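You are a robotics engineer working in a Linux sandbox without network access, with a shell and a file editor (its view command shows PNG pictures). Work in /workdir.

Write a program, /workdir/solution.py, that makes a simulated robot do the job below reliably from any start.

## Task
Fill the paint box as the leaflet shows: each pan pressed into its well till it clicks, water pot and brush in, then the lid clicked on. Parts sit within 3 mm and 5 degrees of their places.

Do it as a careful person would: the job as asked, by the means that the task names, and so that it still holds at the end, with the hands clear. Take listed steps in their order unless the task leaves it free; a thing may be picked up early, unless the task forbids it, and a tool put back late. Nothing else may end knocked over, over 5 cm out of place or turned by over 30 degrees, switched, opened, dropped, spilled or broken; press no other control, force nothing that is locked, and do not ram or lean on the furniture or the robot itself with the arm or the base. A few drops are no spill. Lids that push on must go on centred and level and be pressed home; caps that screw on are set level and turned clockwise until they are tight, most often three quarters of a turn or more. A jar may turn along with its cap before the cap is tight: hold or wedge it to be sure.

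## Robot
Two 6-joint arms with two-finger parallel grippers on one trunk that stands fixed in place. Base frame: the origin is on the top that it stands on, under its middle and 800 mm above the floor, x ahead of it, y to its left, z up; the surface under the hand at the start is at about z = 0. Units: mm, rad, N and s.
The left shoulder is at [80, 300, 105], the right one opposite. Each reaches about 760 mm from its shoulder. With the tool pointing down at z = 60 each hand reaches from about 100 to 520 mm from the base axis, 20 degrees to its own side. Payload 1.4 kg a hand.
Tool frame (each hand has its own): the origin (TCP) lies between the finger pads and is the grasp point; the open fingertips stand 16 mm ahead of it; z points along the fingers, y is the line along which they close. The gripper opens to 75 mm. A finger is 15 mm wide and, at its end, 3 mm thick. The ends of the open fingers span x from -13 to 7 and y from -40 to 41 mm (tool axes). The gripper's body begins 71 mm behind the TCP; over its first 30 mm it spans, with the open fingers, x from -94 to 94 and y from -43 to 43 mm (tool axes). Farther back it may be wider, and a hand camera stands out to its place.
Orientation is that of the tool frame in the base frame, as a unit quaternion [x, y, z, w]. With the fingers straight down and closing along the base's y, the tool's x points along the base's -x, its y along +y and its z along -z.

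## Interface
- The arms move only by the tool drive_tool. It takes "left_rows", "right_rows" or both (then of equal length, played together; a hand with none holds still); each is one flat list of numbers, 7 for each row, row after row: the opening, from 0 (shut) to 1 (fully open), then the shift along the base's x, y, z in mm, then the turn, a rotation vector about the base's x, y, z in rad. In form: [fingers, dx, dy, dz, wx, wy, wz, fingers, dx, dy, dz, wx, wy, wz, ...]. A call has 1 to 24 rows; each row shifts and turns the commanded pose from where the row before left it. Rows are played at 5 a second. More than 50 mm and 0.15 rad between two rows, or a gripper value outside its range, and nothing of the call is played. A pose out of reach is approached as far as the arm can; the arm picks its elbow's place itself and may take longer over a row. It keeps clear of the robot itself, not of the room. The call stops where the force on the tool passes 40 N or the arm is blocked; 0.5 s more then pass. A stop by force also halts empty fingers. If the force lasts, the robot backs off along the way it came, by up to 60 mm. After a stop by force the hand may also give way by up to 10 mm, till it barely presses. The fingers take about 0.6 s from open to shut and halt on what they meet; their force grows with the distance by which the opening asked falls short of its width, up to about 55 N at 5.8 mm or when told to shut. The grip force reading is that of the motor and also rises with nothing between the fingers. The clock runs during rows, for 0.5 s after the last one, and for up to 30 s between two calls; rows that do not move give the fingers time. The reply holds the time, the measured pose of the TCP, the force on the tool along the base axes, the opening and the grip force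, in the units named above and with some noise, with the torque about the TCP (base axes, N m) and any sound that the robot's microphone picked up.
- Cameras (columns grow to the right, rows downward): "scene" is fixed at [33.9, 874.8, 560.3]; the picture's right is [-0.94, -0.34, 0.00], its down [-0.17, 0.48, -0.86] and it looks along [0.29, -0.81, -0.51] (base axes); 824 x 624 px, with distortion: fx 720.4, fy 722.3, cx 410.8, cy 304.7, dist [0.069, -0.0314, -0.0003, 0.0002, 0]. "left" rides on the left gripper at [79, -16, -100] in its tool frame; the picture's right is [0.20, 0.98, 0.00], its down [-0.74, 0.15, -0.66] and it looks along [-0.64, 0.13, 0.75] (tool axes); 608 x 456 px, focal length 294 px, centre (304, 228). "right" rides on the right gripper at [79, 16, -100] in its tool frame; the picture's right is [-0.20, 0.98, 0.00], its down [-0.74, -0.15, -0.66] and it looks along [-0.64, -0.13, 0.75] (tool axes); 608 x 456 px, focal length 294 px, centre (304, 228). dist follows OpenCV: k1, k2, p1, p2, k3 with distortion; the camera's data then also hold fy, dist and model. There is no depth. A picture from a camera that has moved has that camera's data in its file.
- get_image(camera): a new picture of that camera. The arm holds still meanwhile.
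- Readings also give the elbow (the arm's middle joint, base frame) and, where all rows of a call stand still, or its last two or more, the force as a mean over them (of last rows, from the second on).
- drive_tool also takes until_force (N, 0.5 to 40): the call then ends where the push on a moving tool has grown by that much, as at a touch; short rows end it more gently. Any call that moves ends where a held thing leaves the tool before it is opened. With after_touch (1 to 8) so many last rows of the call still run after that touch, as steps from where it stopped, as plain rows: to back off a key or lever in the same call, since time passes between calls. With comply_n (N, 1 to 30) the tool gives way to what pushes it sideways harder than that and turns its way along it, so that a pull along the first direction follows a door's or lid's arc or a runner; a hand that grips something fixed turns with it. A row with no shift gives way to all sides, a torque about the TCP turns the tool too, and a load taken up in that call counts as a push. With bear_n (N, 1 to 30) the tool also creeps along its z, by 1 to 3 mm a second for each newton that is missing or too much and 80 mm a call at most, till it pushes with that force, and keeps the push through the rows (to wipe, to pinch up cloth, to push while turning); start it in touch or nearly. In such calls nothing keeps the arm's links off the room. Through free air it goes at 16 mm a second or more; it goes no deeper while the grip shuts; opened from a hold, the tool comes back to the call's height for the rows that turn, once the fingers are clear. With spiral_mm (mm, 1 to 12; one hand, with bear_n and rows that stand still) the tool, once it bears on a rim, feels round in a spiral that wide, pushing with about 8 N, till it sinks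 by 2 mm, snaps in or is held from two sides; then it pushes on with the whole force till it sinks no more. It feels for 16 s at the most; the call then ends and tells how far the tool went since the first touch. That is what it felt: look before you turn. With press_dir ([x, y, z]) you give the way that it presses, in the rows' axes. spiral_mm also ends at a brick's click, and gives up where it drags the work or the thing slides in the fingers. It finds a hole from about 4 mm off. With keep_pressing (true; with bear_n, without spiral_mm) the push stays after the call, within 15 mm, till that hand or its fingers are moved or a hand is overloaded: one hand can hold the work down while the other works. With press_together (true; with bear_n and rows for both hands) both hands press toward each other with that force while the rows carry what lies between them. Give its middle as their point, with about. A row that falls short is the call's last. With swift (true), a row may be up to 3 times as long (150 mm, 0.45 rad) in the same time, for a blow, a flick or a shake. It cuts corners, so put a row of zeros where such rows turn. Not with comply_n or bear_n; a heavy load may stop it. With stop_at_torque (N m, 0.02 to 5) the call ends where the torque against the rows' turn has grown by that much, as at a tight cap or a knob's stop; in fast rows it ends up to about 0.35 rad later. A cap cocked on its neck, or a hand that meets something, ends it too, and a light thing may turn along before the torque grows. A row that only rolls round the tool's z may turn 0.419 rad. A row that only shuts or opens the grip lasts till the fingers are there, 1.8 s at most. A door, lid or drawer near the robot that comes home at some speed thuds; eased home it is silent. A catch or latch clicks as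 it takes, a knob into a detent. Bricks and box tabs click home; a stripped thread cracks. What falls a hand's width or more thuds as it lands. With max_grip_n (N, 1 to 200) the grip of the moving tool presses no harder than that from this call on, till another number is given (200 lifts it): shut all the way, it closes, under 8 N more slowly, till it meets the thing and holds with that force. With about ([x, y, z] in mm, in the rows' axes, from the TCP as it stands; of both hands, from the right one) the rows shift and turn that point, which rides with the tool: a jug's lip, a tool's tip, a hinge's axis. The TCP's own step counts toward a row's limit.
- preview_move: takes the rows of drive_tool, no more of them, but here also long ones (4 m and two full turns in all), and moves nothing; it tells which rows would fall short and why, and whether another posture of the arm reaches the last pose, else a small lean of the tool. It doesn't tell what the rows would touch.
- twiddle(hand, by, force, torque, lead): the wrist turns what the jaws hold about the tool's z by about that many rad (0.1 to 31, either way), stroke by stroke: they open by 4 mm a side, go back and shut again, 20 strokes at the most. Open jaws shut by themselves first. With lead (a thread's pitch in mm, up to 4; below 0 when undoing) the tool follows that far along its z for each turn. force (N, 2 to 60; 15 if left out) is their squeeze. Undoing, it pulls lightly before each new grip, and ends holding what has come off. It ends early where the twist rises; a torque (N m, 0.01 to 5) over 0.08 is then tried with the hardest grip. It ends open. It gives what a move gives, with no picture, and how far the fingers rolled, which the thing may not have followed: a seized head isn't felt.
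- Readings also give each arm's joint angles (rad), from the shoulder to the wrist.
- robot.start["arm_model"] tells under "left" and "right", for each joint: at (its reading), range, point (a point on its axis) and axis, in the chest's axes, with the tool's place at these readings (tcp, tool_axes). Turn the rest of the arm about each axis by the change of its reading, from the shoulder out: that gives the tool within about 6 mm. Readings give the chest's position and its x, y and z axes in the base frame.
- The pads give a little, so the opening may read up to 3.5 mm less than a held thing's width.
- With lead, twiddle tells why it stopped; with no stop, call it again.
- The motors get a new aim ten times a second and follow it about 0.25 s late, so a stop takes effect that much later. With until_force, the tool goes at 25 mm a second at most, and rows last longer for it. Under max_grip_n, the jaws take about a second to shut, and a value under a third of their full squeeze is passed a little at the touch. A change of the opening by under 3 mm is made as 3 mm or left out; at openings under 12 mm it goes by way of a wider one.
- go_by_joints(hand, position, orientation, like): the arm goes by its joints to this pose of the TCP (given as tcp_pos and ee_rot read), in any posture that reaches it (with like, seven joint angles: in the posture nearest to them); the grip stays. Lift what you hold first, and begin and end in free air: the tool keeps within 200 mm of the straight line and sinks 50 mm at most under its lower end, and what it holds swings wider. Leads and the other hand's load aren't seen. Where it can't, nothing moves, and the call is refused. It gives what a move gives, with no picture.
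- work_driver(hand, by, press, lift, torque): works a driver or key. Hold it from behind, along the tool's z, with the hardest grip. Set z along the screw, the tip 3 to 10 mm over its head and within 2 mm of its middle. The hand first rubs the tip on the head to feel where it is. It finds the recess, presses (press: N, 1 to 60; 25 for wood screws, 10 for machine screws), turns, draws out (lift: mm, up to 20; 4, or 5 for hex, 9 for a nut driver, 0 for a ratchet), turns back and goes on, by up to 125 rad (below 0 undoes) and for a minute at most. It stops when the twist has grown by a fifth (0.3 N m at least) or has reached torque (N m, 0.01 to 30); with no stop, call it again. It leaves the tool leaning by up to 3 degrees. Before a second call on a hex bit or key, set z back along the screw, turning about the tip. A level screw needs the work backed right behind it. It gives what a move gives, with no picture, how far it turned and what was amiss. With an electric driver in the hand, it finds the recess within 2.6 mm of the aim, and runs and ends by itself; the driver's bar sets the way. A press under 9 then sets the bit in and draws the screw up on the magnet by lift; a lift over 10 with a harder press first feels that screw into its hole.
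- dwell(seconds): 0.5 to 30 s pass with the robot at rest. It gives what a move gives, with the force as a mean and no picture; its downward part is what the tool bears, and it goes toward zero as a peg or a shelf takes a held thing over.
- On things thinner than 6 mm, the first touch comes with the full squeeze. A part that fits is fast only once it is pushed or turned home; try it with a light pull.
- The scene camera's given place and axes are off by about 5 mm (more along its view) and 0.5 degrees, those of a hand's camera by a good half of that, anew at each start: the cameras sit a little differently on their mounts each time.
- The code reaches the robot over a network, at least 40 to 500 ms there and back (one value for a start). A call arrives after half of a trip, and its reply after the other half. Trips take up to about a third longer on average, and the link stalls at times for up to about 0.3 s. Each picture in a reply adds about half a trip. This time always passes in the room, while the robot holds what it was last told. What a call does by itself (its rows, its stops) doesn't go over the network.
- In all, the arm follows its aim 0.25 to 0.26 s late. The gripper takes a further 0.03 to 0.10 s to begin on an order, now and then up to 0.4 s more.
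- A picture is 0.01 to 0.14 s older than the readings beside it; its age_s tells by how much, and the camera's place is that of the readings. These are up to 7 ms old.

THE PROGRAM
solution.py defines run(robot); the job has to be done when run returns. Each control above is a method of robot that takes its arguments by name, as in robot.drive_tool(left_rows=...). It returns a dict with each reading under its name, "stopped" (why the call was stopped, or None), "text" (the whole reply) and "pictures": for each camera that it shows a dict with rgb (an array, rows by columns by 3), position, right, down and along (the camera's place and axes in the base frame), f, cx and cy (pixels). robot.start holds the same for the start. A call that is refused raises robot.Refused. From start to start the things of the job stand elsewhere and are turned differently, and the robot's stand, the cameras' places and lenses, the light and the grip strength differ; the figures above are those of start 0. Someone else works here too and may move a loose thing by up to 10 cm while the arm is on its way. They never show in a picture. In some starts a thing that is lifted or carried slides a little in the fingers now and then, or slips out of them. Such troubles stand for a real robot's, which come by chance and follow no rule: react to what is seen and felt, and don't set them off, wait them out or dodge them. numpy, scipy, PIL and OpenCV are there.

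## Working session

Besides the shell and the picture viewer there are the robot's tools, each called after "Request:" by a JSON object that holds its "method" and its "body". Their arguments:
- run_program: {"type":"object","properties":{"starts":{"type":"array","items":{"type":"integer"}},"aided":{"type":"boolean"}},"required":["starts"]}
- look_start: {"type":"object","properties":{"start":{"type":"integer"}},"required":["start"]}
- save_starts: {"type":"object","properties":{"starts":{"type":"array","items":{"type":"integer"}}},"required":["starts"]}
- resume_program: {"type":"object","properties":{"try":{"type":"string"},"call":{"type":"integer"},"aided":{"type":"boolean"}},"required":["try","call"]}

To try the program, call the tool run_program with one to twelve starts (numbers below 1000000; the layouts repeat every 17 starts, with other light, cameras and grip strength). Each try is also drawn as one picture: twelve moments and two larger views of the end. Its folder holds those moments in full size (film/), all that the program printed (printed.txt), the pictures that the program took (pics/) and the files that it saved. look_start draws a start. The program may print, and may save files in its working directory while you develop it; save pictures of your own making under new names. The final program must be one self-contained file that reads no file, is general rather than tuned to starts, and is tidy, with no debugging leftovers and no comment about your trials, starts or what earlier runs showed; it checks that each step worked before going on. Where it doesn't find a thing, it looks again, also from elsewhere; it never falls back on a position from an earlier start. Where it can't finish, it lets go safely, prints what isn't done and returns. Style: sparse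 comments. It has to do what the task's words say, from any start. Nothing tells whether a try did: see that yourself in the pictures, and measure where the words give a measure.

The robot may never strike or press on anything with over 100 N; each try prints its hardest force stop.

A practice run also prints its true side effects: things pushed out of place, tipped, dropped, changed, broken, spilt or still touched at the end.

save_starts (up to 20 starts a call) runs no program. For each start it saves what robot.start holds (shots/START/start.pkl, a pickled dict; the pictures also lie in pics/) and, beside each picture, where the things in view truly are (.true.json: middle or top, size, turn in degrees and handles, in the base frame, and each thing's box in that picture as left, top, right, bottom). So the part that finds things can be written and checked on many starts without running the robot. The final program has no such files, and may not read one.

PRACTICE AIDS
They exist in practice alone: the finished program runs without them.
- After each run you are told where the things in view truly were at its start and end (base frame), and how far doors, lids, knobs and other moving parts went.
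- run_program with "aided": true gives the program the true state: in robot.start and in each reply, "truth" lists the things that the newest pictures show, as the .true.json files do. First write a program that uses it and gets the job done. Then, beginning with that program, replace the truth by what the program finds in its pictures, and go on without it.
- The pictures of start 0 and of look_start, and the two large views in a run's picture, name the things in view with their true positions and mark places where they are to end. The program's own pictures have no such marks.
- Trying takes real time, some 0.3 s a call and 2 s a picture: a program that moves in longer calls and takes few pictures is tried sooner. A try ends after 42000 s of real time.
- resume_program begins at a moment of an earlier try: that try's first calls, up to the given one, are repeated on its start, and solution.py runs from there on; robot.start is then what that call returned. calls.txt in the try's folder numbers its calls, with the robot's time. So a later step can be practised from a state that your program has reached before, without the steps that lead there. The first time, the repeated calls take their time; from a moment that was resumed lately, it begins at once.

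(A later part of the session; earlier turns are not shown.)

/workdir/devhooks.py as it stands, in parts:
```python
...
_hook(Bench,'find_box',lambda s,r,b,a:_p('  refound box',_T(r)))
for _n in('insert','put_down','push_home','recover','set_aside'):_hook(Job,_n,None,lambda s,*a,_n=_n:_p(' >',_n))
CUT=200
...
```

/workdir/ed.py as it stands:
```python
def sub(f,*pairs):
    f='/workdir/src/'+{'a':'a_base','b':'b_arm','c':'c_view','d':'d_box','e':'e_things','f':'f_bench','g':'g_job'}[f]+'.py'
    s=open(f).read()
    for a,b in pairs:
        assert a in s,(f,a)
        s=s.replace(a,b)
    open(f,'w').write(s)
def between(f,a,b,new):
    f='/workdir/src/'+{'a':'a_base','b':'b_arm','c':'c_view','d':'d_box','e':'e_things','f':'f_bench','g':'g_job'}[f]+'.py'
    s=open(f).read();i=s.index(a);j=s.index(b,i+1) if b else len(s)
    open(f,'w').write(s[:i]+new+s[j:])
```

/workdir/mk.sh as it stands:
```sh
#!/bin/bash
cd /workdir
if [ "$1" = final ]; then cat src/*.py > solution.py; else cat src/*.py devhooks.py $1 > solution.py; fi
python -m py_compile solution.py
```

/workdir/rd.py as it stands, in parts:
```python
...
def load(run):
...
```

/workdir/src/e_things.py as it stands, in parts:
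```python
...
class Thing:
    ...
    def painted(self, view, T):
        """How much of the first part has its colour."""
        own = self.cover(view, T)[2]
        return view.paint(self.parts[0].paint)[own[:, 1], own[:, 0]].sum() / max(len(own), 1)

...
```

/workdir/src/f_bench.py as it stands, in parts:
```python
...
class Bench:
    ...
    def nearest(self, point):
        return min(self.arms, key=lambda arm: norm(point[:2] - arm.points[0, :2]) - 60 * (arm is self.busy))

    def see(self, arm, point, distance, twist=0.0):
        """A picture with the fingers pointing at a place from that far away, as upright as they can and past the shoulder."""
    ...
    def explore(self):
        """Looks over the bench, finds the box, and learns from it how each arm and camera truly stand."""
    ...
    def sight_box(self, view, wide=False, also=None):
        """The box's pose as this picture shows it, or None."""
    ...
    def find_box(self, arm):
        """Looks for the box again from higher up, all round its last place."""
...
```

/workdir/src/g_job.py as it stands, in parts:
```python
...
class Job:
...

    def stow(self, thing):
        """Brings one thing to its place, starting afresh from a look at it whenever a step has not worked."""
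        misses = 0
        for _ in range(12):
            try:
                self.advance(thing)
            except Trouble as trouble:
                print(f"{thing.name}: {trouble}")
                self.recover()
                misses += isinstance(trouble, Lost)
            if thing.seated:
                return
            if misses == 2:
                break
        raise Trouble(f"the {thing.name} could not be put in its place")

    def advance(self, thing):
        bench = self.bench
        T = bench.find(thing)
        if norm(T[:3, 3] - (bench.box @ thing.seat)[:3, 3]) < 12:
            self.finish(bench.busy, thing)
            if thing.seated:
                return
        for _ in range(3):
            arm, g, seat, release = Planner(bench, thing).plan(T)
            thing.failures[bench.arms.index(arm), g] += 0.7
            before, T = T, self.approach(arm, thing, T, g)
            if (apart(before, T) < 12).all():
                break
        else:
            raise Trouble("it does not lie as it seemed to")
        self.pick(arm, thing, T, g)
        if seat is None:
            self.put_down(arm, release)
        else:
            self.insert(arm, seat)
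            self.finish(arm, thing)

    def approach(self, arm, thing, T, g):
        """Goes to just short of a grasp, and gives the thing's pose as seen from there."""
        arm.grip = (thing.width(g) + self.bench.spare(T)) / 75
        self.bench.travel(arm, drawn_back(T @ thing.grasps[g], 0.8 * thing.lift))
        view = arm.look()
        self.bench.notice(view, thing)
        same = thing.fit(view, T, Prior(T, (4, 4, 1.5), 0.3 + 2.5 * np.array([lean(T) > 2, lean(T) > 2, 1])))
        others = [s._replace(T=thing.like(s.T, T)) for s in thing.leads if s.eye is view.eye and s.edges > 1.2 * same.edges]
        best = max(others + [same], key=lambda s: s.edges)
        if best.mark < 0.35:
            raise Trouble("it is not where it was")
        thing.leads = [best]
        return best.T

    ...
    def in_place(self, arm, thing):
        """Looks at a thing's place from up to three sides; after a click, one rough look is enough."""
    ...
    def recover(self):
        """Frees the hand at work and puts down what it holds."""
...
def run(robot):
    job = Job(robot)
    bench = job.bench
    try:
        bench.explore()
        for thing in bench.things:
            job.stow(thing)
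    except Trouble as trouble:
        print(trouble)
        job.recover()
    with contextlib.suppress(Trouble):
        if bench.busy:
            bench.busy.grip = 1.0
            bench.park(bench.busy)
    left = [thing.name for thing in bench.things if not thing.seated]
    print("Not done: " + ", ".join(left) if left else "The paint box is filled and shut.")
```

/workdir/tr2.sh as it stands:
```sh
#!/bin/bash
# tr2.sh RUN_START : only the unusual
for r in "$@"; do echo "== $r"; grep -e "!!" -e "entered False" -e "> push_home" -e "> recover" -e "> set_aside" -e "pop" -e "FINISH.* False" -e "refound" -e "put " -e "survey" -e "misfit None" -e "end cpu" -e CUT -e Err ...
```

Request:
{"method": "run_program", "body": {"starts": [2,3,7,8,10,11], "aided": true}}

```text
start 2: the program ran to its end; ended at 888 s after 415 calls; force stops 0; side effects: none; picture: runs/018_start2/film.png
truly, at the start (base frame, mm): little water pot middle [238.0, 165.0, 23.0], turned 74.0 degrees; short mop brush middle [360.0, 0.0, 23.0], turned 57.0 degrees; yellow paint pan middle [319.0, 262.0, 17.0], turned -32.0 degrees; orange paint pan middle [213.0, 285.0, 17.0], turned -25.0 degrees; red paint pan middle [331.0, 198.0, 17.0], turned 28.0 degrees; pink paint pan middle [417.0, 355.0, 8.0], turned 91.0 degrees; purple paint pan middle [224.0, 227.0, 17.0], turned 82.0 degrees; blue paint pan middle [294.0, 373.0, 8.0], turned -53.0 degrees; green paint pan middle [365.0, 287.0, 17.0], turned 2.0 degrees; brown paint pan middle [422.0, 242.0, 15.0], turned 84.0 degrees; paint box lid middle [276.0, -283.0, 37.0], turned 166.0 degrees; paint dish middle [510.0, -295.0, 11.0], turned 90.0 degrees; paint dish middle [500.0, -200.0, 11.0], turned 90.0 degrees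; paint dish middle [500.0, -390.0, 11.0], turned 90.0 degrees; paint box leaflet middle [566.0, 198.0, 133.0], turned -88.0 degrees; gesso tub middle [610.0, -360.0, 30.0], turned -90.0 degrees
truly, at the end (base frame, mm): little water pot middle [250.0, -75.0, 36.0], turned 134.0 degrees; short mop brush middle [190.0, 1.0, 29.0], turned -180.0 degrees; yellow paint pan middle [269.0, 81.0, 30.0], turned -90.0 degrees; orange paint pan middle [269.0, 43.0, 30.0], turned 90.0 degrees; red paint pan middle [269.0, 5.0, 30.0], turned -90.0 degrees; pink paint pan middle [269.0, -33.0, 30.0], turned -90.0 degrees; purple paint pan middle [220.0, 81.0, 30.0], turned -90.0 degrees; blue paint pan middle [220.0, 43.0, 30.0], turned 89.0 degrees; green paint pan middle [220.0, 5.0, 30.0], turned -89.0 degrees; brown paint pan middle [220.0, -33.0, 30.0], turned -90.0 degrees; paint box lid middle [236.0, 1.0, 50.0], turned -90.0 degrees; blunt pencil middle [314.0, -540.0, 3.0], turned 95.0 degrees; blunt pencil middle [342.0, -550.0, 3.0], turned 91.0 degrees; blunt pencil middle [370.0, -560.0, 3.0], turned 87.0 degrees; sharpener button middle [498.0, -540.0, 119.0], slid to -0.0 (shut 0.0, open 4.0); rinsing jar middle [220.0, -620.0, 50.0], turned 90.0 degrees
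truly, parts that move: hair dryer switch turns from -12 (shut) to 12 (open) degrees: -12 at the start, -12 to -12 on the way, -12 at the end; sharpener button slides from 0 (shut) to 4 (open) mm: -0 at the start, -0 to -0 on the way, -0 at the end
The paint box is filled and shut.

start 3: the program ran to its end; ended at 778 s after 378 calls; force stops 0; side effects: none; picture: runs/018_start3/film.png
truly, at the start (base frame, mm): little water pot middle [247.0, 276.0, 23.0], turned -124.0 degrees; short mop brush middle [410.0, 100.0, 23.0], turned 61.0 degrees; yellow paint pan middle [378.0, 378.0, 17.0], turned 176.0 degrees; orange paint pan middle [229.0, 395.0, 17.0], turned -75.0 degrees; red paint pan middle [453.0, 465.0, 8.0], turned 107.0 degrees; pink paint pan middle [430.0, 314.0, 17.0], turned -165.0 degrees; purple paint pan middle [301.0, 388.0, 17.0], turned 34.0 degrees; blue paint pan middle [337.0, 492.0, 8.0], turned 43.0 degrees; green paint pan middle [371.0, 320.0, 17.0], turned -58.0 degrees; brown paint pan middle [341.0, 264.0, 17.0], turned -51.0 degrees; paint box lid middle [375.0, -196.0, 37.0], turned -103.0 degrees; paint dish middle [550.0, -290.0, 11.0], turned 90.0 degrees; blunt pencil middle [364.0, -440.0, 3.0], turned 95.0 degrees; blunt pencil middle [392.0, -450.0, 3.0], turned 91.0 degrees; blunt pencil middle [420.0, -460.0, 3.0], turned 87.0 degrees; paint dish middle [560.0, -195.0, 11.0], turned 90.0 degrees
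truly, at the end (base frame, mm): little water pot middle [299.0, 27.0, 36.0], turned 105.0 degrees; short mop brush middle [238.0, 103.0, 28.0], turned 0.0 degrees; yellow paint pan middle [318.0, 183.0, 30.0], turned -89.0 degrees; orange paint pan middle [318.0, 145.0, 30.0], turned 90.0 degrees; red paint pan middle [318.0, 107.0, 30.0], turned -90.0 degrees; pink paint pan middle [318.0, 69.0, 30.0], turned 90.0 degrees; purple paint pan middle [269.0, 182.0, 30.0], turned 90.0 degrees; blue paint pan middle [269.0, 144.0, 30.0], turned -90.0 degrees; green paint pan middle [269.0, 106.0, 30.0], turned 90.0 degrees; brown paint pan middle [269.0, 68.0, 30.0], turned -90.0 degrees; paint box lid middle [285.0, 102.0, 50.0], turned -90.0 degrees; rinsing jar middle [270.0, -520.0, 50.0], turned 90.0 degrees; blunt pencil middle [364.0, -440.0, 3.0], turned 95.0 degrees; blunt pencil middle [392.0, -450.0, 3.0], turned 91.0 degrees; blunt pencil middle [420.0, -460.0, 3.0], turned 87.0 degrees; paint bottle middle [370.0, -660.0, 49.0], turned -90.0 degrees
truly, parts that move: shavings tray slides from 0 (shut) to 55 (open) mm: 0 at the start, 0 to 0 on the way, 0 at the end; hair dryer switch turns from -12 (shut) to 12 (open) degrees: -12 at the start, -12 to -12 on the way, -12 at the end
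The paint box is filled and shut.

start 7: the program ran to its end; ended at 833 s after 376 calls; force stops 0; side effects: none; picture: runs/018_start7/film.png
truly, at the start (base frame, mm): little water pot middle [219.0, 105.0, 23.0], turned 89.0 degrees; short mop brush middle [410.0, -50.0, 23.0], turned 59.0 degrees; yellow paint pan middle [471.0, 265.0, 8.0], turned -120.0 degrees; orange paint pan middle [274.0, 112.0, 17.0], turned 140.0 degrees; red paint pan middle [386.0, 159.0, 17.0], turned -114.0 degrees; pink paint pan middle [326.0, 104.0, 17.0], turned 36.0 degrees; purple paint pan middle [209.0, 207.0, 17.0], turned 33.0 degrees; blue paint pan middle [374.0, 214.0, 17.0], turned 1.0 degrees; green paint pan middle [348.0, 317.0, 8.0], turned -29.0 degrees; brown paint pan middle [420.0, 103.0, 17.0], turned -90.0 degrees; paint box lid middle [369.0, -307.0, 37.0], turned -28.0 degrees; paint dish middle [550.0, -250.0, 11.0], turned 90.0 degrees; paint dish middle [560.0, -345.0, 11.0], turned 90.0 degrees; paint dish middle [550.0, -440.0, 11.0], turned 90.0 degrees; dish of linseed oil middle [540.0, -130.0, 11.0], turned 90.0 degrees; paint box leaflet middle [608.0, 150.0, 133.0], turned -89.0 degrees
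truly, at the end (base frame, mm): little water pot middle [299.0, -125.0, 36.0], turned -175.0 degrees; short mop brush middle [238.0, -49.0, 28.0], turned -4.0 degrees; yellow paint pan middle [318.0, 31.0, 30.0], turned 89.0 degrees; orange paint pan middle [318.0, -7.0, 30.0], turned 90.0 degrees; red paint pan middle [318.0, -45.0, 30.0], turned -90.0 degrees; pink paint pan middle [318.0, -83.0, 30.0], turned -90.0 degrees; purple paint pan middle [269.0, 31.0, 30.0], turned -90.0 degrees; blue paint pan middle [269.0, -8.0, 30.0], turned -89.0 degrees; green paint pan middle [269.0, -45.0, 30.0], turned -90.0 degrees; brown paint pan middle [269.0, -83.0, 30.0], turned -89.0 degrees; paint box lid middle [285.0, -49.0, 50.0], turned 90.0 degrees; blunt pencil middle [364.0, -590.0, 3.0], turned 95.0 degrees; blunt pencil middle [392.0, -600.0, 3.0], turned 91.0 degrees; rinsing jar middle [270.0, -670.0, 50.0], turned 90.0 degrees; hair dryer switch middle [518.0, 512.0, 51.0], turned to -12.0 degrees (shut -12.0, open 12.0); blunt pencil middle [420.0, -610.0, 3.0], turned 87.0 degrees
truly, parts that move: hair dryer switch turns from -12 (shut) to 12 (open) degrees: -12 at the start, -12 to -12 on the way, -12 at the end; sharpener button slides from 0 (shut) to 4 (open) mm: -0 at the start, -0 to -0 on the way, -0 at the end; staple gun lever turns from 0 (shut) to 22 (open) degrees: -0 at the start, -0 to -0 on the way, -0 at the end
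The paint box is filled and shut.

start 8: the program ran to its end; ended at 1370 s after 594 calls; force stops 0; side effects: none; picture: runs/018_start8/film.png
truly, at the start (base frame, mm): little water pot middle [222.0, 41.0, 23.0], turned -40.0 degrees; short mop brush middle [410.0, -150.0, 23.0], turned 56.0 degrees; yellow paint pan middle [480.0, 99.0, 8.0], turned 0.0 degrees; orange paint pan middle [198.0, 123.0, 15.0], turned -113.0 degrees; red paint pan middle [333.0, 230.0, 8.0], turned 84.0 degrees; pink paint pan middle [339.0, 143.0, 17.0], turned -21.0 degrees; purple paint pan middle [291.0, 141.0, 17.0], turned 85.0 degrees; blue paint pan middle [422.0, 198.0, 8.0], turned -134.0 degrees; green paint pan middle [406.0, 131.0, 17.0], turned -89.0 degrees; brown paint pan middle [394.0, 80.0, 17.0], turned 52.0 degrees; paint box lid middle [324.0, -400.0, 37.0], turned 171.0 degrees; dish of linseed oil middle [540.0, -230.0, 11.0], turned 90.0 degrees; paint box board middle [335.0, -150.0, 11.0], turned -90.0 degrees; paint dish middle [550.0, -350.0, 11.0], turned 90.0 degrees; hair dryer middle [533.0, 368.0, 36.0], turned -90.0 degrees; porcelain paint box middle [285.0, -150.0, 19.0], turned -90.0 degrees
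truly, at the end (base frame, mm): little water pot middle [298.0, -224.0, 36.0], turned 44.0 degrees; short mop brush middle [237.0, -149.0, 28.0], turned -4.0 degrees; yellow paint pan middle [317.0, -69.0, 30.0], turned -90.0 degrees; orange paint pan middle [317.0, -107.0, 30.0], turned -90.0 degrees; red paint pan middle [317.0, -145.0, 30.0], turned 90.0 degrees; pink paint pan middle [317.0, -183.0, 30.0], turned -90.0 degrees; purple paint pan middle [268.0, -69.0, 30.0], turned 90.0 degrees; blue paint pan middle [268.0, -107.0, 30.0], turned -89.0 degrees; green paint pan middle [268.0, -145.0, 30.0], turned -89.0 degrees; brown paint pan middle [268.0, -183.0, 30.0], turned 90.0 degrees; paint box lid middle [284.0, -149.0, 50.0], turned 90.0 degrees; hair dryer switch middle [518.0, 412.0, 51.0], turned to -12.0 degrees (shut -12.0, open 12.0); porcelain paint box middle [284.0, -149.0, 19.0], turned -90.0 degrees; paint box board middle [335.0, -150.0, 11.0], turned -90.0 degrees; hair dryer middle [533.0, 368.0, 36.0], turned -90.0 degrees; paint dish middle [550.0, -350.0, 11.0], turned 90.0 degrees
truly, parts that move: hair dryer switch turns from -12 (shut) to 12 (open) degrees: -12 at the start, -12 to -12 on the way, -12 at the end; staple gun lever turns from 0 (shut) to 22 (open) degrees: -0 at the start, -0 to -0 on the way, -0 at the end
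The paint box is filled and shut.

start 10: the program ran to its end; ended at 899 s after 384 calls; force stops 0; side effects: none; picture: runs/018_start10/film.png
truly, at the start (base frame, mm): little water pot middle [280.0, 186.0, 23.0], turned 65.0 degrees; short mop brush middle [410.0, 0.0, 23.0], turned 58.0 degrees; yellow paint pan middle [358.0, 335.0, 8.0], turned -48.0 degrees; orange paint pan middle [309.0, 278.0, 17.0], turned 9.0 degrees; red paint pan middle [341.0, 213.0, 17.0], turned 23.0 degrees; pink paint pan middle [478.0, 270.0, 8.0], turned 176.0 degrees; purple paint pan middle [196.0, 154.0, 14.0], turned 54.0 degrees; blue paint pan middle [412.0, 267.0, 17.0], turned -177.0 degrees; green paint pan middle [437.0, 396.0, 8.0], turned -76.0 degrees; brown paint pan middle [351.0, 139.0, 17.0], turned 59.0 degrees; paint box lid middle [338.0, -279.0, 37.0], turned 25.0 degrees; paint dish middle [560.0, -295.0, 11.0], turned 90.0 degrees; paint dish middle [550.0, -200.0, 11.0], turned 90.0 degrees; paint dish middle [550.0, -390.0, 11.0], turned 90.0 degrees; paint box leaflet middle [624.0, 205.0, 133.0], turned -88.0 degrees; blunt pencil middle [364.0, -540.0, 3.0], turned 95.0 degrees
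truly, at the end (base frame, mm): little water pot middle [299.0, -74.0, 36.0], turned -85.0 degrees; short mop brush middle [238.0, 1.0, 28.0], turned -4.0 degrees; yellow paint pan middle [318.0, 80.0, 30.0], turned -90.0 degrees; orange paint pan middle [318.0, 42.0, 30.0], turned -90.0 degrees; red paint pan middle [318.0, 5.0, 30.0], turned -90.0 degrees; pink paint pan middle [318.0, -34.0, 30.0], turned 91.0 degrees; purple paint pan middle [269.0, 80.0, 30.0], turned -90.0 degrees; blue paint pan middle [269.0, 42.0, 30.0], turned 90.0 degrees; green paint pan middle [269.0, 4.0, 30.0], turned 90.0 degrees; brown paint pan middle [269.0, -34.0, 30.0], turned -90.0 degrees; paint box lid middle [285.0, 0.0, 50.0], turned 90.0 degrees; blunt pencil middle [364.0, -540.0, 3.0], turned 95.0 degrees; blunt pencil middle [392.0, -550.0, 3.0], turned 91.0 degrees; rinsing jar middle [270.0, -620.0, 50.0], turned 90.0 degrees; blunt pencil middle [420.0, -560.0, 3.0], turned 87.0 degrees; sharpener button middle [548.0, -540.0, 119.0], slid to -0.0 (shut 0.0, open 4.0)
truly, parts that move: hair dryer switch turns from -12 (shut) to 12 (open) degrees: -12 at the start, -12 to -12 on the way, -12 at the end; sharpener button slides from 0 (shut) to 4 (open) mm: -0 at the start, -0 to -0 on the way, -0 at the end; shavings tray slides from 0 (shut) to 55 (open) mm: 0 at the start, 0 to 0 on the way, 0 at the end
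The paint box is filled and shut.

start 11: the program ran to its end; ended at 862 s after 385 calls; force stops 0; side effects: none; picture: runs/018_start11/film.png
truly, at the start (base frame, mm): little water pot middle [215.0, 163.0, 23.0], turned -177.0 degrees; short mop brush middle [410.0, -50.0, 23.0], turned 55.0 degrees; yellow paint pan middle [325.0, 270.0, 8.0], turned 116.0 degrees; orange paint pan middle [282.0, 115.0, 17.0], turned 129.0 degrees; red paint pan middle [476.0, 322.0, 8.0], turned 170.0 degrees; pink paint pan middle [480.0, 138.0, 8.0], turned -1.0 degrees; purple paint pan middle [270.0, 159.0, 17.0], turned -90.0 degrees; blue paint pan middle [449.0, 190.0, 17.0], turned 65.0 degrees; green paint pan middle [374.0, 149.0, 17.0], turned -45.0 degrees; brown paint pan middle [420.0, 103.0, 17.0], turned -90.0 degrees; paint box lid middle [305.0, -310.0, 37.0], turned -52.0 degrees; paint dish middle [550.0, -250.0, 11.0], turned 90.0 degrees; paint dish middle [560.0, -345.0, 11.0], turned 90.0 degrees; paint dish middle [550.0, -440.0, 11.0], turned 90.0 degrees; dish of linseed oil middle [540.0, -130.0, 11.0], turned 90.0 degrees; hair dryer switch middle [518.0, 512.0, 51.0], turned to -12.0 degrees (shut -12.0, open 12.0)
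truly, at the end (base frame, mm): little water pot middle [298.0, -126.0, 36.0], turned 28.0 degrees; short mop brush middle [239.0, -50.0, 29.0], turned -1.0 degrees; yellow paint pan middle [318.0, 30.0, 30.0], turned 90.0 degrees; orange paint pan middle [318.0, -8.0, 30.0], turned 90.0 degrees; red paint pan middle [318.0, -46.0, 30.0], turned 91.0 degrees; purple paint pan middle [269.0, 30.0, 30.0], turned -90.0 degrees; blue paint pan middle [269.0, -8.0, 30.0], turned -89.0 degrees; paint box lid middle [285.0, -50.0, 50.0], turned 90.0 degrees; blunt pencil middle [364.0, -590.0, 3.0], turned 95.0 degrees; blunt pencil middle [392.0, -600.0, 3.0], turned 91.0 degrees; hair dryer switch middle [518.0, 512.0, 51.0], turned to -12.0 degrees (shut -12.0, open 12.0); rinsing jar middle [270.0, -670.0, 50.0], turned 90.0 degrees; blunt pencil middle [420.0, -610.0, 3.0], turned 87.0 degrees; hair dryer middle [533.0, 468.0, 36.0], turned -90.0 degrees; paint dish middle [550.0, -440.0, 11.0], turned 90.0 degrees; sharpener button middle [548.0, -590.0, 119.0], slid to -0.0 (shut 0.0, open 4.0)
truly, parts that move: hair dryer switch turns from -12 (shut) to 12 (open) degrees: -12 at the start, -12 to -12 on the way, -12 at the end; sharpener button slides from 0 (shut) to 4 (open) mm: -0 at the start, -0 to -0 on the way, -0 at the end; staple gun lever turns from 0 (shut) to 22 (open) degrees: -0 at the start, -0 to -0 on the way, -0 at the end
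The paint box is filled and shut.
```

```bash
cd /workdir && ./tr2.sh 018_start2 018_start3 018_start7 018_start8 018_start10 018_start11; for s in 2 3 7 8 10 11; do echo "== $s"; grep -A30 "FOUND brush" runs/018_start$s/trace.txt | grep -e entered -e misfit -e "let go" -e FINISH | cut -c1-200 | head -6; done
```

```text
== 018_start2
[93 220s]   press False 4 true [268.0, 42.0, 32.0] h90.0 l1
[100 235s]  > push_home
[218 484s]   press False 3 true [220.0, 43.0, 31.0] h90.0 l2
[225 495s]  > push_home
[262 566s]   press False 1 true [219.0, 4.0, 31.0] h-90.0 l0
[269 578s]  > push_home
[284 609s] plan left g 102 w 22 pitch 36 picklean 9 put [349.3 138.7  16.8] h0 l0 0.4s
[321 684s]   press False 3 true [220.0, -33.0, 31.0] h-90.0 l0
[328 696s]  > push_home
[363 772s] FINISH water pot True clicked False cpu 58
[388 827s] FINISH brush True clicked False cpu 62
[415 888s] end cpu 65 pics 86
== 018_start3
[244 510s]   press False 3 true [270.0, 106.0, 32.0] h89.0 l1
[253 525s]  > push_home
[321 653s] FINISH water pot True clicked False cpu 58
[347 710s] FINISH brush True clicked False cpu 62
[378 778s] end cpu 66 pics 78
== 018_start7
[117 274s]   press False 3 true [318.0, -46.0, 31.0] h-90.0 l1
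[124 289s]  > push_home
[185 422s]   press False 5 true [269.0, 30.0, 32.0] h-90.0 l1
[192 435s]  > push_home
[224 502s]   press False 6 true [269.0, -8.0, 30.0] h-89.0 l1
[252 559s]   press False 4 true [270.0, -45.0, 31.0] h-89.0 l1
[259 572s]  > push_home
[322 712s] FINISH water pot True clicked False cpu 59
[345 764s] FINISH brush True clicked False cpu 63
[376 833s] end cpu 66 pics 81
== 018_start8
[45 123s] plan left g 74 w 32 pitch 12 picklean 12 put [296.5  23.4  16.8] h45 l0 1.1s
[92 235s] plan left g 74 w 32 pitch 12 picklean 21 put [296.8  13.4  16.8] h45 l0 2.3s
[131 327s]    * ['heard: pop'] None [[2.0, 1.3, 3.1], [2.0, 1.8, 2.4]]
[131 327s]   press False 4 true [317.0, -107.0, 31.0] h-90.0 l1
[138 342s]  > push_home
[151 370s] plan left g 15 w 32 pitch 0 picklean 0 put [306.5  13.5  16.8] h0 l0 1.6s
[186 455s]   press False 2 true [318.0, -146.0, 31.0] h90.0 l0
[193 469s]  > push_home
[207 499s] plan left g 75 w 32 pitch 0 picklean 0 put [228.8  -6.2  16.8] h90 l0 1.9s
[243 580s]   press False 2 true [318.0, -183.0, 31.0] h-90.0 l1
[250 596s]  > push_home
[281 664s]   press False 3 true [268.0, -70.0, 32.0] h90.0 l1
[288 677s]  > push_home
[301 707s] plan left g 15 w 32 pitch 0 picklean 0 put [297.7  13.6  16.8] h0 l0 1.3s
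[335 788s]   press False 2 true [268.0, -108.0, 32.0] h-90.0 l3
[342 803s]  > push_home
[356 832s] plan left g 75 w 32 pitch 0 picklean 0 put [297.2  13.5  16.8] h45 l0 1.5s
[392 916s]   press False 3 true [268.0, -145.0, 32.0] h-89.0 l1
[399 930s]  > push_home
[412 960s] plan left g 15 w 32 pitch 0 picklean 0 put [297.8  13.6  16.8] h0 l0 1.7s
[448 1043s]   press False 2 true [268.0, -184.0, 31.0] h91.0 l1
[456 1061s]  > push_home
[496 1156s] FINISH water pot False clicked False cpu 95
[504 1172s] FINISH water pot False clicked False cpu 97
[520 1208s]   entered False [5] [-1.6 -2.   5.2 -0.8  0.2 -0.2] true [297.0, -225.0, 39.0] h43.0 l2
[538 1246s] FINISH water pot True clicked False cpu 99
[562 1299s] FINISH brush True clicked False cpu 104
[594 1370s] end cpu 106 pics 122
== 018_start10
[116 290s]   press False 6 true [318.0, 4.0, 30.0] h-90.0 l0
[143 349s]   press False 1 true [317.0, -34.0, 32.0] h90.0 l1
[150 362s]  > push_home
[162 388s] plan left g 16 w 32 pitch 12 picklean 15 put [243.3 143.5  16.8] h45 l0 2.1s
[258 605s]   press False 3 true [269.0, 4.0, 31.0] h90.0 l1
[265 619s]  > push_home
[331 772s] FINISH water pot True clicked False cpu 57
[355 831s] FINISH brush True clicked False cpu 61
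[384 899s] end cpu 65 pics 82
== 018_start11
[131 300s] plan left g 16 w 32 pitch 12 picklean 12 put [244.9 106.6  16.8] h0 l0 1.3s
[133 305s] plan left g 15 w 32 pitch 0 picklean 7 put [224.9 106.1  16.8] h45 l0 1.3s
[253 564s]   press False 10 true [269.0, -46.0, 30.0] h-90.0 l1
[288 634s] plan left g 225 w 36 pitch 0 picklean 0 put [249.2 121.3  22.3] h90 l0 5.5s
[330 740s] FINISH water pot True clicked False cpu 73
[354 793s] FINISH brush True clicked False cpu 78
[385 862s] end cpu 81 pics 83
== 2
[381 813s]   entered True [0] [  0.6   4.1  15.5 -11.   -0.1  -0.2] true [190.0, 3.0, 43.0] h-93.0 l79
[384 818s]  let go true [189.0, 1.0, 28.0] h-4.0 l90
[386 822s]   misfit [ 0.4  0.4  0.  -0.   0.   0.1] true [189.0, 1.0, 28.0] h-4.0 l90
[388 827s]   misfit [ 0.9  0.5  0.  -0.   0.  -0.1] true [189.0, 1.0, 28.0] h-4.0 l90
[388 827s] FINISH brush True clicked False cpu 62
[406 870s]   entered True [2] [-0.7 -0.6 -0.2 -0.1  0.  -0.3] true [236.0, 0.0, 51.0] h-90.0 l0
== 3
[339 689s]   entered True [0] [ -1.5   4.3  15.9 -12.4  -0.3  -0.2] true [238.0, 106.0, 43.0] h-130.0 l78
[342 694s]  let go true [238.0, 103.0, 28.0] h0.0 l90
[345 705s]   misfit [ 1.3  0.1  0.  -0.   0.  -0.8] true [238.0, 103.0, 28.0] h0.0 l90
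[347 710s]   misfit [ 0.3  0.3  0.  -0.  -0.   0.1] true [238.0, 103.0, 28.0] h0.0 l90
[347 710s] FINISH brush True clicked False cpu 62
[368 758s]   entered True [3] [ 0.2  0.2  0.8 -0.1 -0.  -0.2] true [285.0, 102.0, 51.0] h-90.0 l0
== 7
[337 748s]   entered True [0] [ -1.1   2.1  14.1 -11.3   0.1   0. ] true [239.0, -46.0, 41.0] h-102.0 l79
[340 753s]  let go true [238.0, -48.0, 28.0] h-4.0 l90
[343 760s]   misfit [ 0.1  0.6  0.   0.   0.  -0.3] true [238.0, -48.0, 28.0] h-4.0 l90
[345 764s]   misfit [ 0.8  0.9  0.   0.  -0.  -0.3] true [238.0, -48.0, 28.0] h-4.0 l90
[345 764s] FINISH brush True clicked False cpu 63
[367 815s]   entered True [2] [-0.3  0.  -0.2  0.1 -0.3 -0.3] true [285.0, -50.0, 51.0] h90.0 l0
== 8
[555 1284s]   entered True [0] [ -0.1   2.2  16.3 -11.4  -0.1  -0.5] true [237.0, -146.0, 42.0] h-91.0 l79
[558 1289s]  let go true [237.0, -149.0, 28.0] h-4.0 l90
[560 1294s]   misfit [-0.   0.4  0.   0.  -0.  -0. ] true [237.0, -149.0, 28.0] h-4.0 l90
[562 1299s]   misfit [ 0.1  0.4  0.   0.  -0.  -0.4] true [237.0, -149.0, 28.0] h-4.0 l90
[562 1299s] FINISH brush True clicked False cpu 104
[584 1349s]   entered True [2] [-0.1  0.2  0.5 -0.2 -0.2 -0. ] true [285.0, -150.0, 51.0] h90.0 l1
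== 10
[348 816s]   entered True [0] [ -2.3   3.3  13.5 -11.1   0.9  -0.2] true [237.0, 3.0, 41.0] h-94.0 l79
[351 822s]  let go true [238.0, 1.0, 28.0] h-4.0 l90
[353 826s]   misfit [0.1 0.5 0.  0.  0.  0.2] true [238.0, 1.0, 28.0] h-4.0 l90
[355 831s]   misfit [ 0.6  0.5  0.   0.  -0.  -0.3] true [238.0, 1.0, 28.0] h-4.0 l90
[355 831s] FINISH brush True clicked False cpu 61
[374 878s]   entered True [3] [-0.6 -1.   0.5 -0.2 -0.1 -0.1] true [285.0, 1.0, 51.0] h90.0 l0
== 11
[346 776s]   entered True [0] [ -0.4   3.8  14.5 -10.9  -0.5   0.1] true [238.0, -47.0, 42.0] h-90.0 l79
[349 781s]  let go true [238.0, -50.0, 28.0] h-4.0 l90
[352 788s]   misfit [0.3 0.3 0.  0.  0.  0. ] true [238.0, -50.0, 28.0] h-4.0 l90
[354 793s]   misfit [ 1.1  0.6 -0.  -0.   0.  -0.1] true [238.0, -50.0, 28.0] h-4.0 l90
[354 793s] FINISH brush True clicked False cpu 78
[376 844s]   entered True [2] [-0.3 -0.7  0.3  0.1 -0.6 -0.4] true [285.0, -51.0, 51.0] h90.0 l0
```

View /workdir/runs/018_start11/film.png

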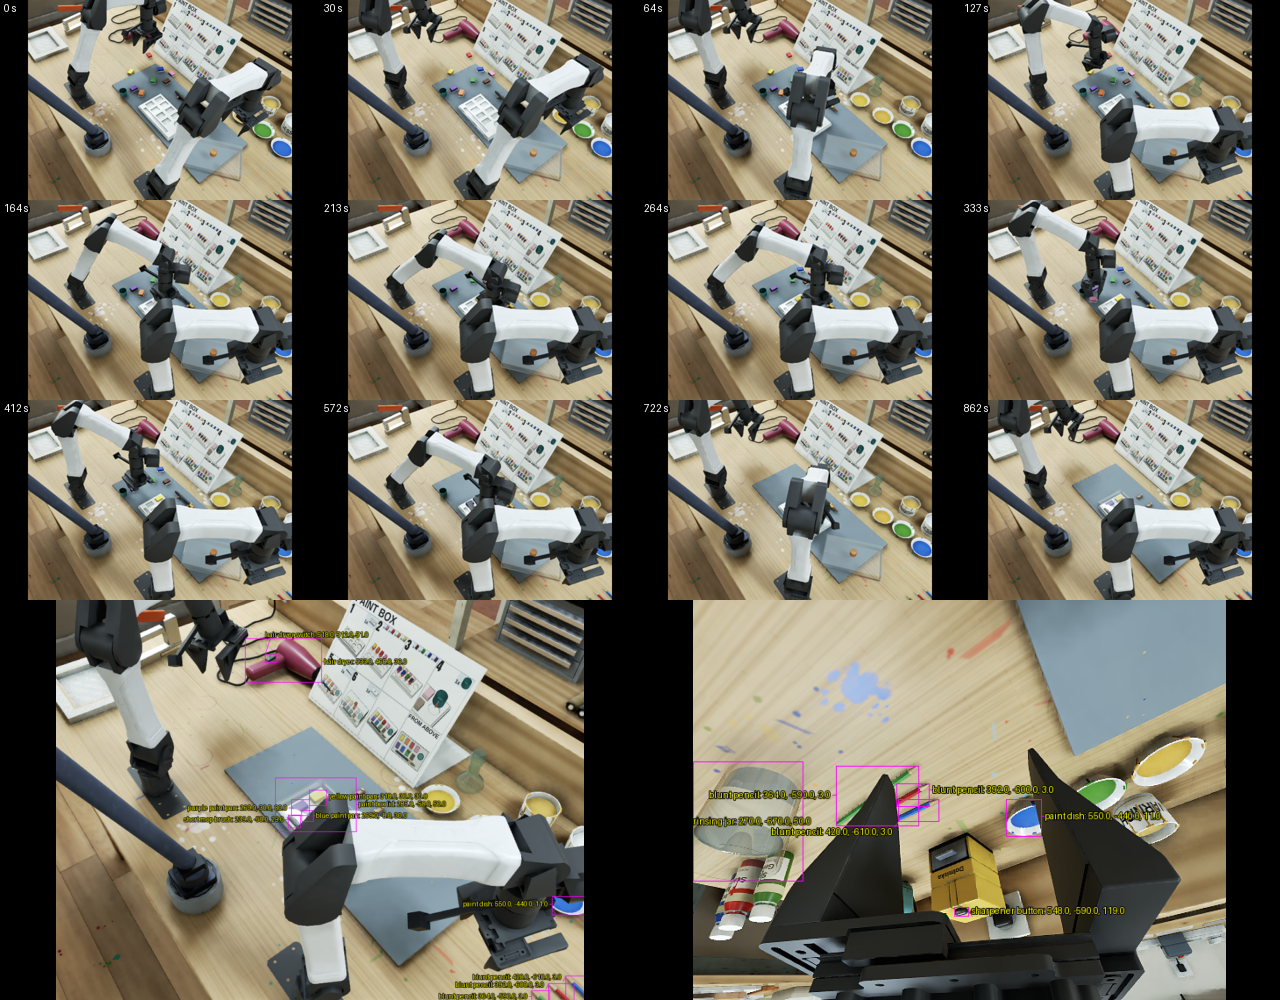

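```bash
cd /workdir && python - <<'E'
import pickle
for s in (7,3):
    f=open(f'runs/018_start{s}/log.pkl','rb');last={}
    first=None
    while True:
        try:n,k,r=pickle.load(f)
        except EOFError:break
        for t in r.get('truth') or []:
            if t['name'].startswith('short'):
                last=t; first=first or t
    print(first);print(last)
E
sed -n '/FOUND water pot/,/FINISH water pot True/p' runs/018_start8/trace.txt | cut -c1-210
```

```text
{'name': 'short mop brush', 'centre': [410.0, -50.0, 23.0], 'size': [12.0, 12.0, 150.0], 'yaw': 59.0, 'tilt': 90, 'foot_top_z': [17.0, 29.0]}
{'name': 'short mop brush', 'centre': [238.0, -49.0, 28.0], 'size': [12.0, 12.0, 150.0], 'yaw': -4.0, 'tilt': 90, 'foot_top_z': [22.0, 34.0]}
{'name': 'short mop brush', 'centre': [410.0, 100.0, 23.0], 'size': [12.0, 12.0, 150.0], 'yaw': 61.0, 'tilt': 90, 'foot_top_z': [17.0, 29.0]}
{'name': 'short mop brush', 'centre': [238.0, 103.0, 28.0], 'size': [12.0, 12.0, 150.0], 'yaw': 0.0, 'tilt': 90, 'foot_top_z': [21.0, 36.0]}
[468 1090s] FOUND water pot [220.   41.3  21. ] h0 l0 0.78 true [222.0, 41.0, 23.0] h-40.0 l0
[468 1090s] plan right g 105 w 36 pitch 0 picklean 0 seat 0.2s
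[471 1101s]   notice [('[219.6  43.6  20.5] h-0 l0', 0.7, 52)]
[477 1114s]  picked gap 35.2 hold-nominal [-1.9  0.  -1.6  0.   0.   0. ]
[477 1114s]  > insert
[479 1118s]   hold [ 2.1 -0.9 -1.9 -0.4 -0.1  0.2] 0.78 [ 296.4 -230.    79.7] h-0 l16 true [298.0, -231.0, 82.0] h-40.0 l18
[479 1118s]    box [ 0.5  1.4 -1.5 -0.1  0.2  0.1] (180, 0.88)
[482 1122s]   hold [-0.3 -0.3  0.3  0.6 -0.1 -0.5] 0.82 [ 294.1 -227.1   50.6] h0 l16 true [296.0, -229.0, 53.0] h-40.0 l17
[482 1122s]    box [-1.1  1.2 -1.1 -0.2  0.1  0.2] (134, 0.86)
[487 1136s]   entered True [6] [-0.9 -1.   0.8 -0.6  0.7  0.1] true [298.0, -226.0, 39.0] h-41.0 l1
[487 1136s]   at [-0.9 -1.   0.8 -0.6  0.7  0.1] true [298.0, -226.0, 39.0] h-41.0 l1
[490 1141s]  let go true [298.0, -225.0, 37.0] h-42.0 l7
[492 1146s]    box [ 0.4 -1.3 -1.6 -0.2  0.2 -0.2] (153, 0.83)
[492 1146s]   misfit [ 1.3 -1.6  1.3 -0.7  5.   0.5] true [298.0, -225.0, 37.0] h-42.0 l7
[494 1152s]    box [-1.4  0.2 -1.  -0.2  0.3  0.4] (250, 0.98)
[494 1152s]   misfit [ 1.   1.2 -2.4  0.8  9.  -0.2] true [298.0, -225.0, 37.0] h-42.0 l7
[496 1156s]    box [-0.1  0.5 -1.1 -0.1  0.3 -0.1] (161, 0.74)
[496 1156s]   misfit [ 0.2 -3.   2.4  1.   6.7 -0.3] true [298.0, -225.0, 37.0] h-42.0 l7
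[496 1156s] FINISH water pot False clicked False cpu 95
[498 1159s]   notice [('[ 300.9 -227.4   33.2] h6 l0', 0.6, 41)]
[498 1159s] FOUND water pot [ 300.9 -227.4   33.2] h6 l0 0.6 true [298.0, -225.0, 37.0] h-42.0 l7
[500 1163s]    box [-0.2 -2.3 -1.9 -0.4  0.2 -0.3] (153, 0.85)
[500 1163s]   misfit [ 1.5 -2.1  0.8 -1.7  4.7  0.7] true [298.0, -225.0, 37.0] h-42.0 l7
[502 1168s]    box [-1.4 -0.4 -0.9 -0.3  0.2  0.3] (248, 0.98)
[502 1168s]   misfit [ 0.8  0.8 -2.  -0.1  8.9  0.5] true [298.0, -225.0, 37.0] h-42.0 l7
[504 1172s]    box [-0.9 -2.5 -0.8 -0.3  0.2 -0.2] (224, 0.95)
[504 1172s]   misfit [ 0.7 -0.5  2.   0.1  6.1 -0.1] true [298.0, -225.0, 37.0] h-42.0 l7
[504 1172s] FINISH water pot False clicked False cpu 97
[504 1172s] plan right g 15 w 36 pitch 0 picklean 0 seat 0.2s
[506 1176s]   notice [('[ 295.3 -227.5   39.2] h-4 l0', 0.46, 41), ('[ 296.1 -227.4   38.3] h6 l6', 0.69, 57)]
[511 1186s]  picked gap 34.8 hold-nominal [1.  0.  0.5 0.  0.  0. ]
[511 1186s]  > insert
[513 1191s]   hold [ 1.2 -0.6 -0.  -1.2 -0.3 -0.1] 0.81 [ 297.1 -225.    77.7] h91 l15 true [298.0, -225.0, 76.0] h43.0 l15
[513 1191s]    box [-0.4  1.2  0.1  0.1  0.1  0.2] (193, 0.89)
[516 1195s]   hold [-0.1 -0.3  0.1  0.5 -0.2 -0.1] 0.78 [ 295.4 -223.1   48.2] h92 l16 true [297.0, -222.0, 47.0] h43.0 l15
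[516 1195s]    box [-1.   0.7 -0.2 -0.1  0.1  0. ] (156, 0.88)
[520 1208s]   entered False [5] [-1.6 -2.   5.2 -0.8  0.2 -0.2] true [297.0, -225.0, 39.0] h43.0 l2
[523 1213s]   hold [0.1 0.1 0.3 0.  0.7 0. ] 0.85 [ 296.5 -222.8   73.8] h92 l17 true [299.0, -221.0, 72.0] h43.0 l17
[523 1213s]    box [-2.6 -2.1 -0.5 -0.3  0.3  0.4] (143, 0.93)
[526 1216s]   hold [-0.  -0.1  0.2  0.2  0.3 -0.1] 0.82 [ 294.3 -225.8   50.7] h92 l17 true [296.0, -223.0, 50.0] h43.0 l17
[526 1216s]    box [-1.3 -0.5 -0.5 -0.1  0.2 -0.2] (108, 0.85)
[531 1231s]   entered True [5, 1] [-0.4 -1.4  1.8  0.1  0.3 -0.2] true [298.0, -224.0, 36.0] h43.0 l1
[531 1231s]   at [-0.4 -1.4  1.8  0.1  0.3 -0.2] true [298.0, -224.0, 36.0] h43.0 l1
[534 1235s]  let go true [298.0, -224.0, 36.0] h44.0 l0
[536 1241s]    box [ 1.2 -1.2 -1.6 -0.2  0.1 -0.4] (156, 0.85)
[536 1241s]   misfit [-0.7  0.1  1.6 -2.5  1.   0.8] true [298.0, -224.0, 36.0] h44.0 l0
[538 1246s]    box [-0.3  0.4 -0.8 -0.2  0.1  0.3] (249, 0.98)
[538 1246s]   misfit [ 0.9  1.4 -1.  -0.2 -2.1 -0.2] true [298.0, -224.0, 36.0] h44.0 l0
[538 1246s] FINISH water pot True clicked False cpu 99
```

```bash
cd /workdir; grep -l -e "do not hold" -e thud runs/*/trace.txt; grep -h -e "do not hold" -e thud runs/*/trace.txt | cut -c1-160 | head -20; echo; for r in runs/01[78]_*; do awk -v r=$r '/  hold \[/{s=$0; sub(/.*hold \[/,"",s); sub(/\].*/,"",s); n=split(s,a," "); if ((a[1]^2+a[2]^2+a[3]^2)>16 || (a[4]^2+a[5]^2+a[6]^2)>25) print r, $0}' $r/trace.txt | cut -c1-200; done
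```

```text
runs/013_start4/trace.txt
runs/014_start15/trace.txt
[650 1280s]   !! pick the fingers do not hold it as they should
[704 1394s]   !! pick the fingers do not hold it as they should
[728 1443s]   !! pick the fingers do not hold it as they should
[749 1486s]   !! pick the fingers do not hold it as they should
[536 1178s]   !! pick the fingers do not hold it as they should

runs/017_start9 [56 138s]   hold [-0.5  0.4 -0.5  0.   6.   0.3] 0.95 [274.7  42.5  63.6] h94 l19 true [270.0, 31.0, 62.0] h-89.0 l14
runs/017_start9 [234 527s]   hold [ 1.   0.5  0.6 -0.   5.2  0.4] 0.86 [281.7 -75.6  63.9] h-88 l10 true [270.0, -85.0, 62.0] h-91.0 l14
```

```bash
cd /workdir && cp -r src tmp/src_run18 && python - <<'E'
from ed import *
between('g','    def stow(self, thing):','    def advance(self, thing):','''    def fill(self):
        """Puts everything in, coming back to what would not go at first, and then the lid on."""
        *contents, lid = self.bench.things
        self.bench.explore()
        for _ in range(3):
            for thing in contents:
                self.stow(thing)
            self.review(contents)
            if all(thing.seated for thing in contents):
                self.stow(lid)
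            if lid.seated:
                break

    def stow(self, thing):
        """Brings one thing to its place, starting afresh from a look at it whenever a step has not worked."""
        misses = 0
        for _ in range(10):
            if thing.seated or misses == 2:
                break
            try:
                self.advance(thing)
            except Trouble as trouble:
                print(f"{thing.name}: {trouble}")
                self.recover()
                misses += isinstance(trouble, Lost)

    def review(self, things):
        """Looks whether these things are still in the box."""
        bench = self.bench
        arm = bench.nearest(bench.box[:3, 3])
        with contextlib.suppress(Trouble):
            view = bench.see(arm, bench.box[:3, 3], 90)
            box = bench.sight_box(view)
            if box is None:
                bench.find_box(arm)
            for thing in things:
                if thing.seated and (box is None or thing.painted(view, box @ thing.seat) < 0.3):
                    thing.seated = self.in_place(arm, thing)

''')
sub('g',('''        bench.explore()
        for thing in bench.things:
            job.stow(thing)
''','''        job.fill()
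'''),
('if s.eye is view.eye and s.edges > 1.2 * same.edges]','\n                  if s.eye is view.eye and s.mark > 0.6 and s.edges > 1.2 * same.edges]'))
E
grep -n -A3 "others = " src/g_job.py; sed -i 's/for s in thing.leads $/for s in thing.leads/' src/g_job.py
python - <<'E'
import re
p='/workdir/devhooks.py';s=open(p).read()
s=s.replace("for _n in('insert',","for _n in('review','insert',")
open(p,'w').write(s)
E
cat st.py | head -60; ./mk.sh
```

```text
161:        others = [s._replace(T=thing.like(s.T, T)) for s in thing.leads 
162-                  if s.eye is view.eye and s.mark > 0.6 and s.edges > 1.2 * same.edges]
163-        best = max(others + [same], key=lambda s: s.edges)
164-        if best.mark < 0.35:
import glob,sys,pickle,json,time
from tools_montage import montage
for _f in sorted(glob.glob('/workdir/src/*.py')): exec(compile(open(_f).read(),_f,'exec'))
np.set_printoptions(precision=1,suppress=True,linewidth=200)
class Fake:
    def __init__(s,st):s.start=st
def states(run):return pickle.load(open(glob.glob('/workdir/runs/'+run+'*')[0]+'/states.pkl','rb'))
def restore(st,s):
    j=Job(Fake(st));b=j.bench;a=b.arms[s['side']=='right']
    for x,bias in zip(b.arms,s['biases']):x.bias=bias.copy()
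    a.q,a.gap,a.mount,a.white,a.hold=s['q'],s['gap'],s['mount'],s['white'],s['hold'];a.width=a.gap;a.grasped=a.hold
    b.named={t.name:t for t in b.things};a.load=b.named.get(s['load']);b.busy=a
    if s['box'] is not None:b.calibration=Calibration(b.arms,s['box']);b.calibration.P=s['P'].copy()
    for t in b.things:
        t.seated=t.name in s['seated'];T=s['where'].get(t.name)
        if T is not None and not t.seated:t.leads=[Sighting(T,.6,0,T[:3,3])]
    a.look=lambda:a.view(s['picture'],s['q'],s['gap'])
    return j,b,a,a.look()
def true(s,name):
    k={'water pot':'little','brush':'short','lid':'paint box lid'}.get(name,name.split()[0]);return [t for n,t in s['truth'].items() if n.startswith(k)][0]
def bgr(v):return np.ascontiguousarray(np.asarray(v.picture['rgb'])[...,::-1])
def dots(im,uv,c,s=1,o=0,r=1.):
    for x in (uv-o+.5)*s-.5:
        if abs(x).max()<5000:cv2.circle(im,tuple(int(k*16) for k in x),int(16*r),c,-1,cv2.LINE_AA,4)
def zoom(v,p,r,s,th=None,T=None,mask=True):
    u=np.round(v.project(p)).astype(int).clip(-200,800)-r;cut=lambda im:cv2.copyMakeBorder(im,500,500,500,500,cv2.BORDER_CONSTANT)[u[1]+500:u[1]+500+2*r,u[0]+500:u[0]+500+2*r]
    im=cv2.resize(cut(bgr(v)),None,fx=s,fy=s,interpolation=cv2.INTER_CUBIC)
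    if mask:cv2.drawContours(im,cv2.findContours(cv2.resize(cut(v.hidden),None,fx=s,fy=s,interpolation=cv2.INTER_NEAREST),cv2.RETR_LIST,cv2.CHAIN_APPROX_NONE)[0],-1,(255,0,255),1)
    if T is not None:
        P,f,n,w,c=th.find_edges(v,T,2);x=v.project(apply(T,P));ok=(c>.5)&(abs(((x-f)*n).sum(1))<1)
        dots(im,x[(w>0)&ok],(0,255,0),s,u);dots(im,x[(w>0)&~ok],(0,0,255),s,u);dots(im,x[w==0],(160,160,160),s,u,.7)
    return im
def fT(T):return 'None' if T is None else f'{T[:3,3]} h{heading(T):.0f} l{lean(T):.1f}'
def dT(A,B):return offset(A,B)*[1,1,1,57.3,57.3,57.3]
```

```bash
cd /workdir && sed -i 's/ \+$//' src/g_job.py && ./mk.sh; df -h /workdir | tail -1; du -sh runs
```

```text
/dev/vda        252G  7.4G   74G  10% /
5.7G	runs
```

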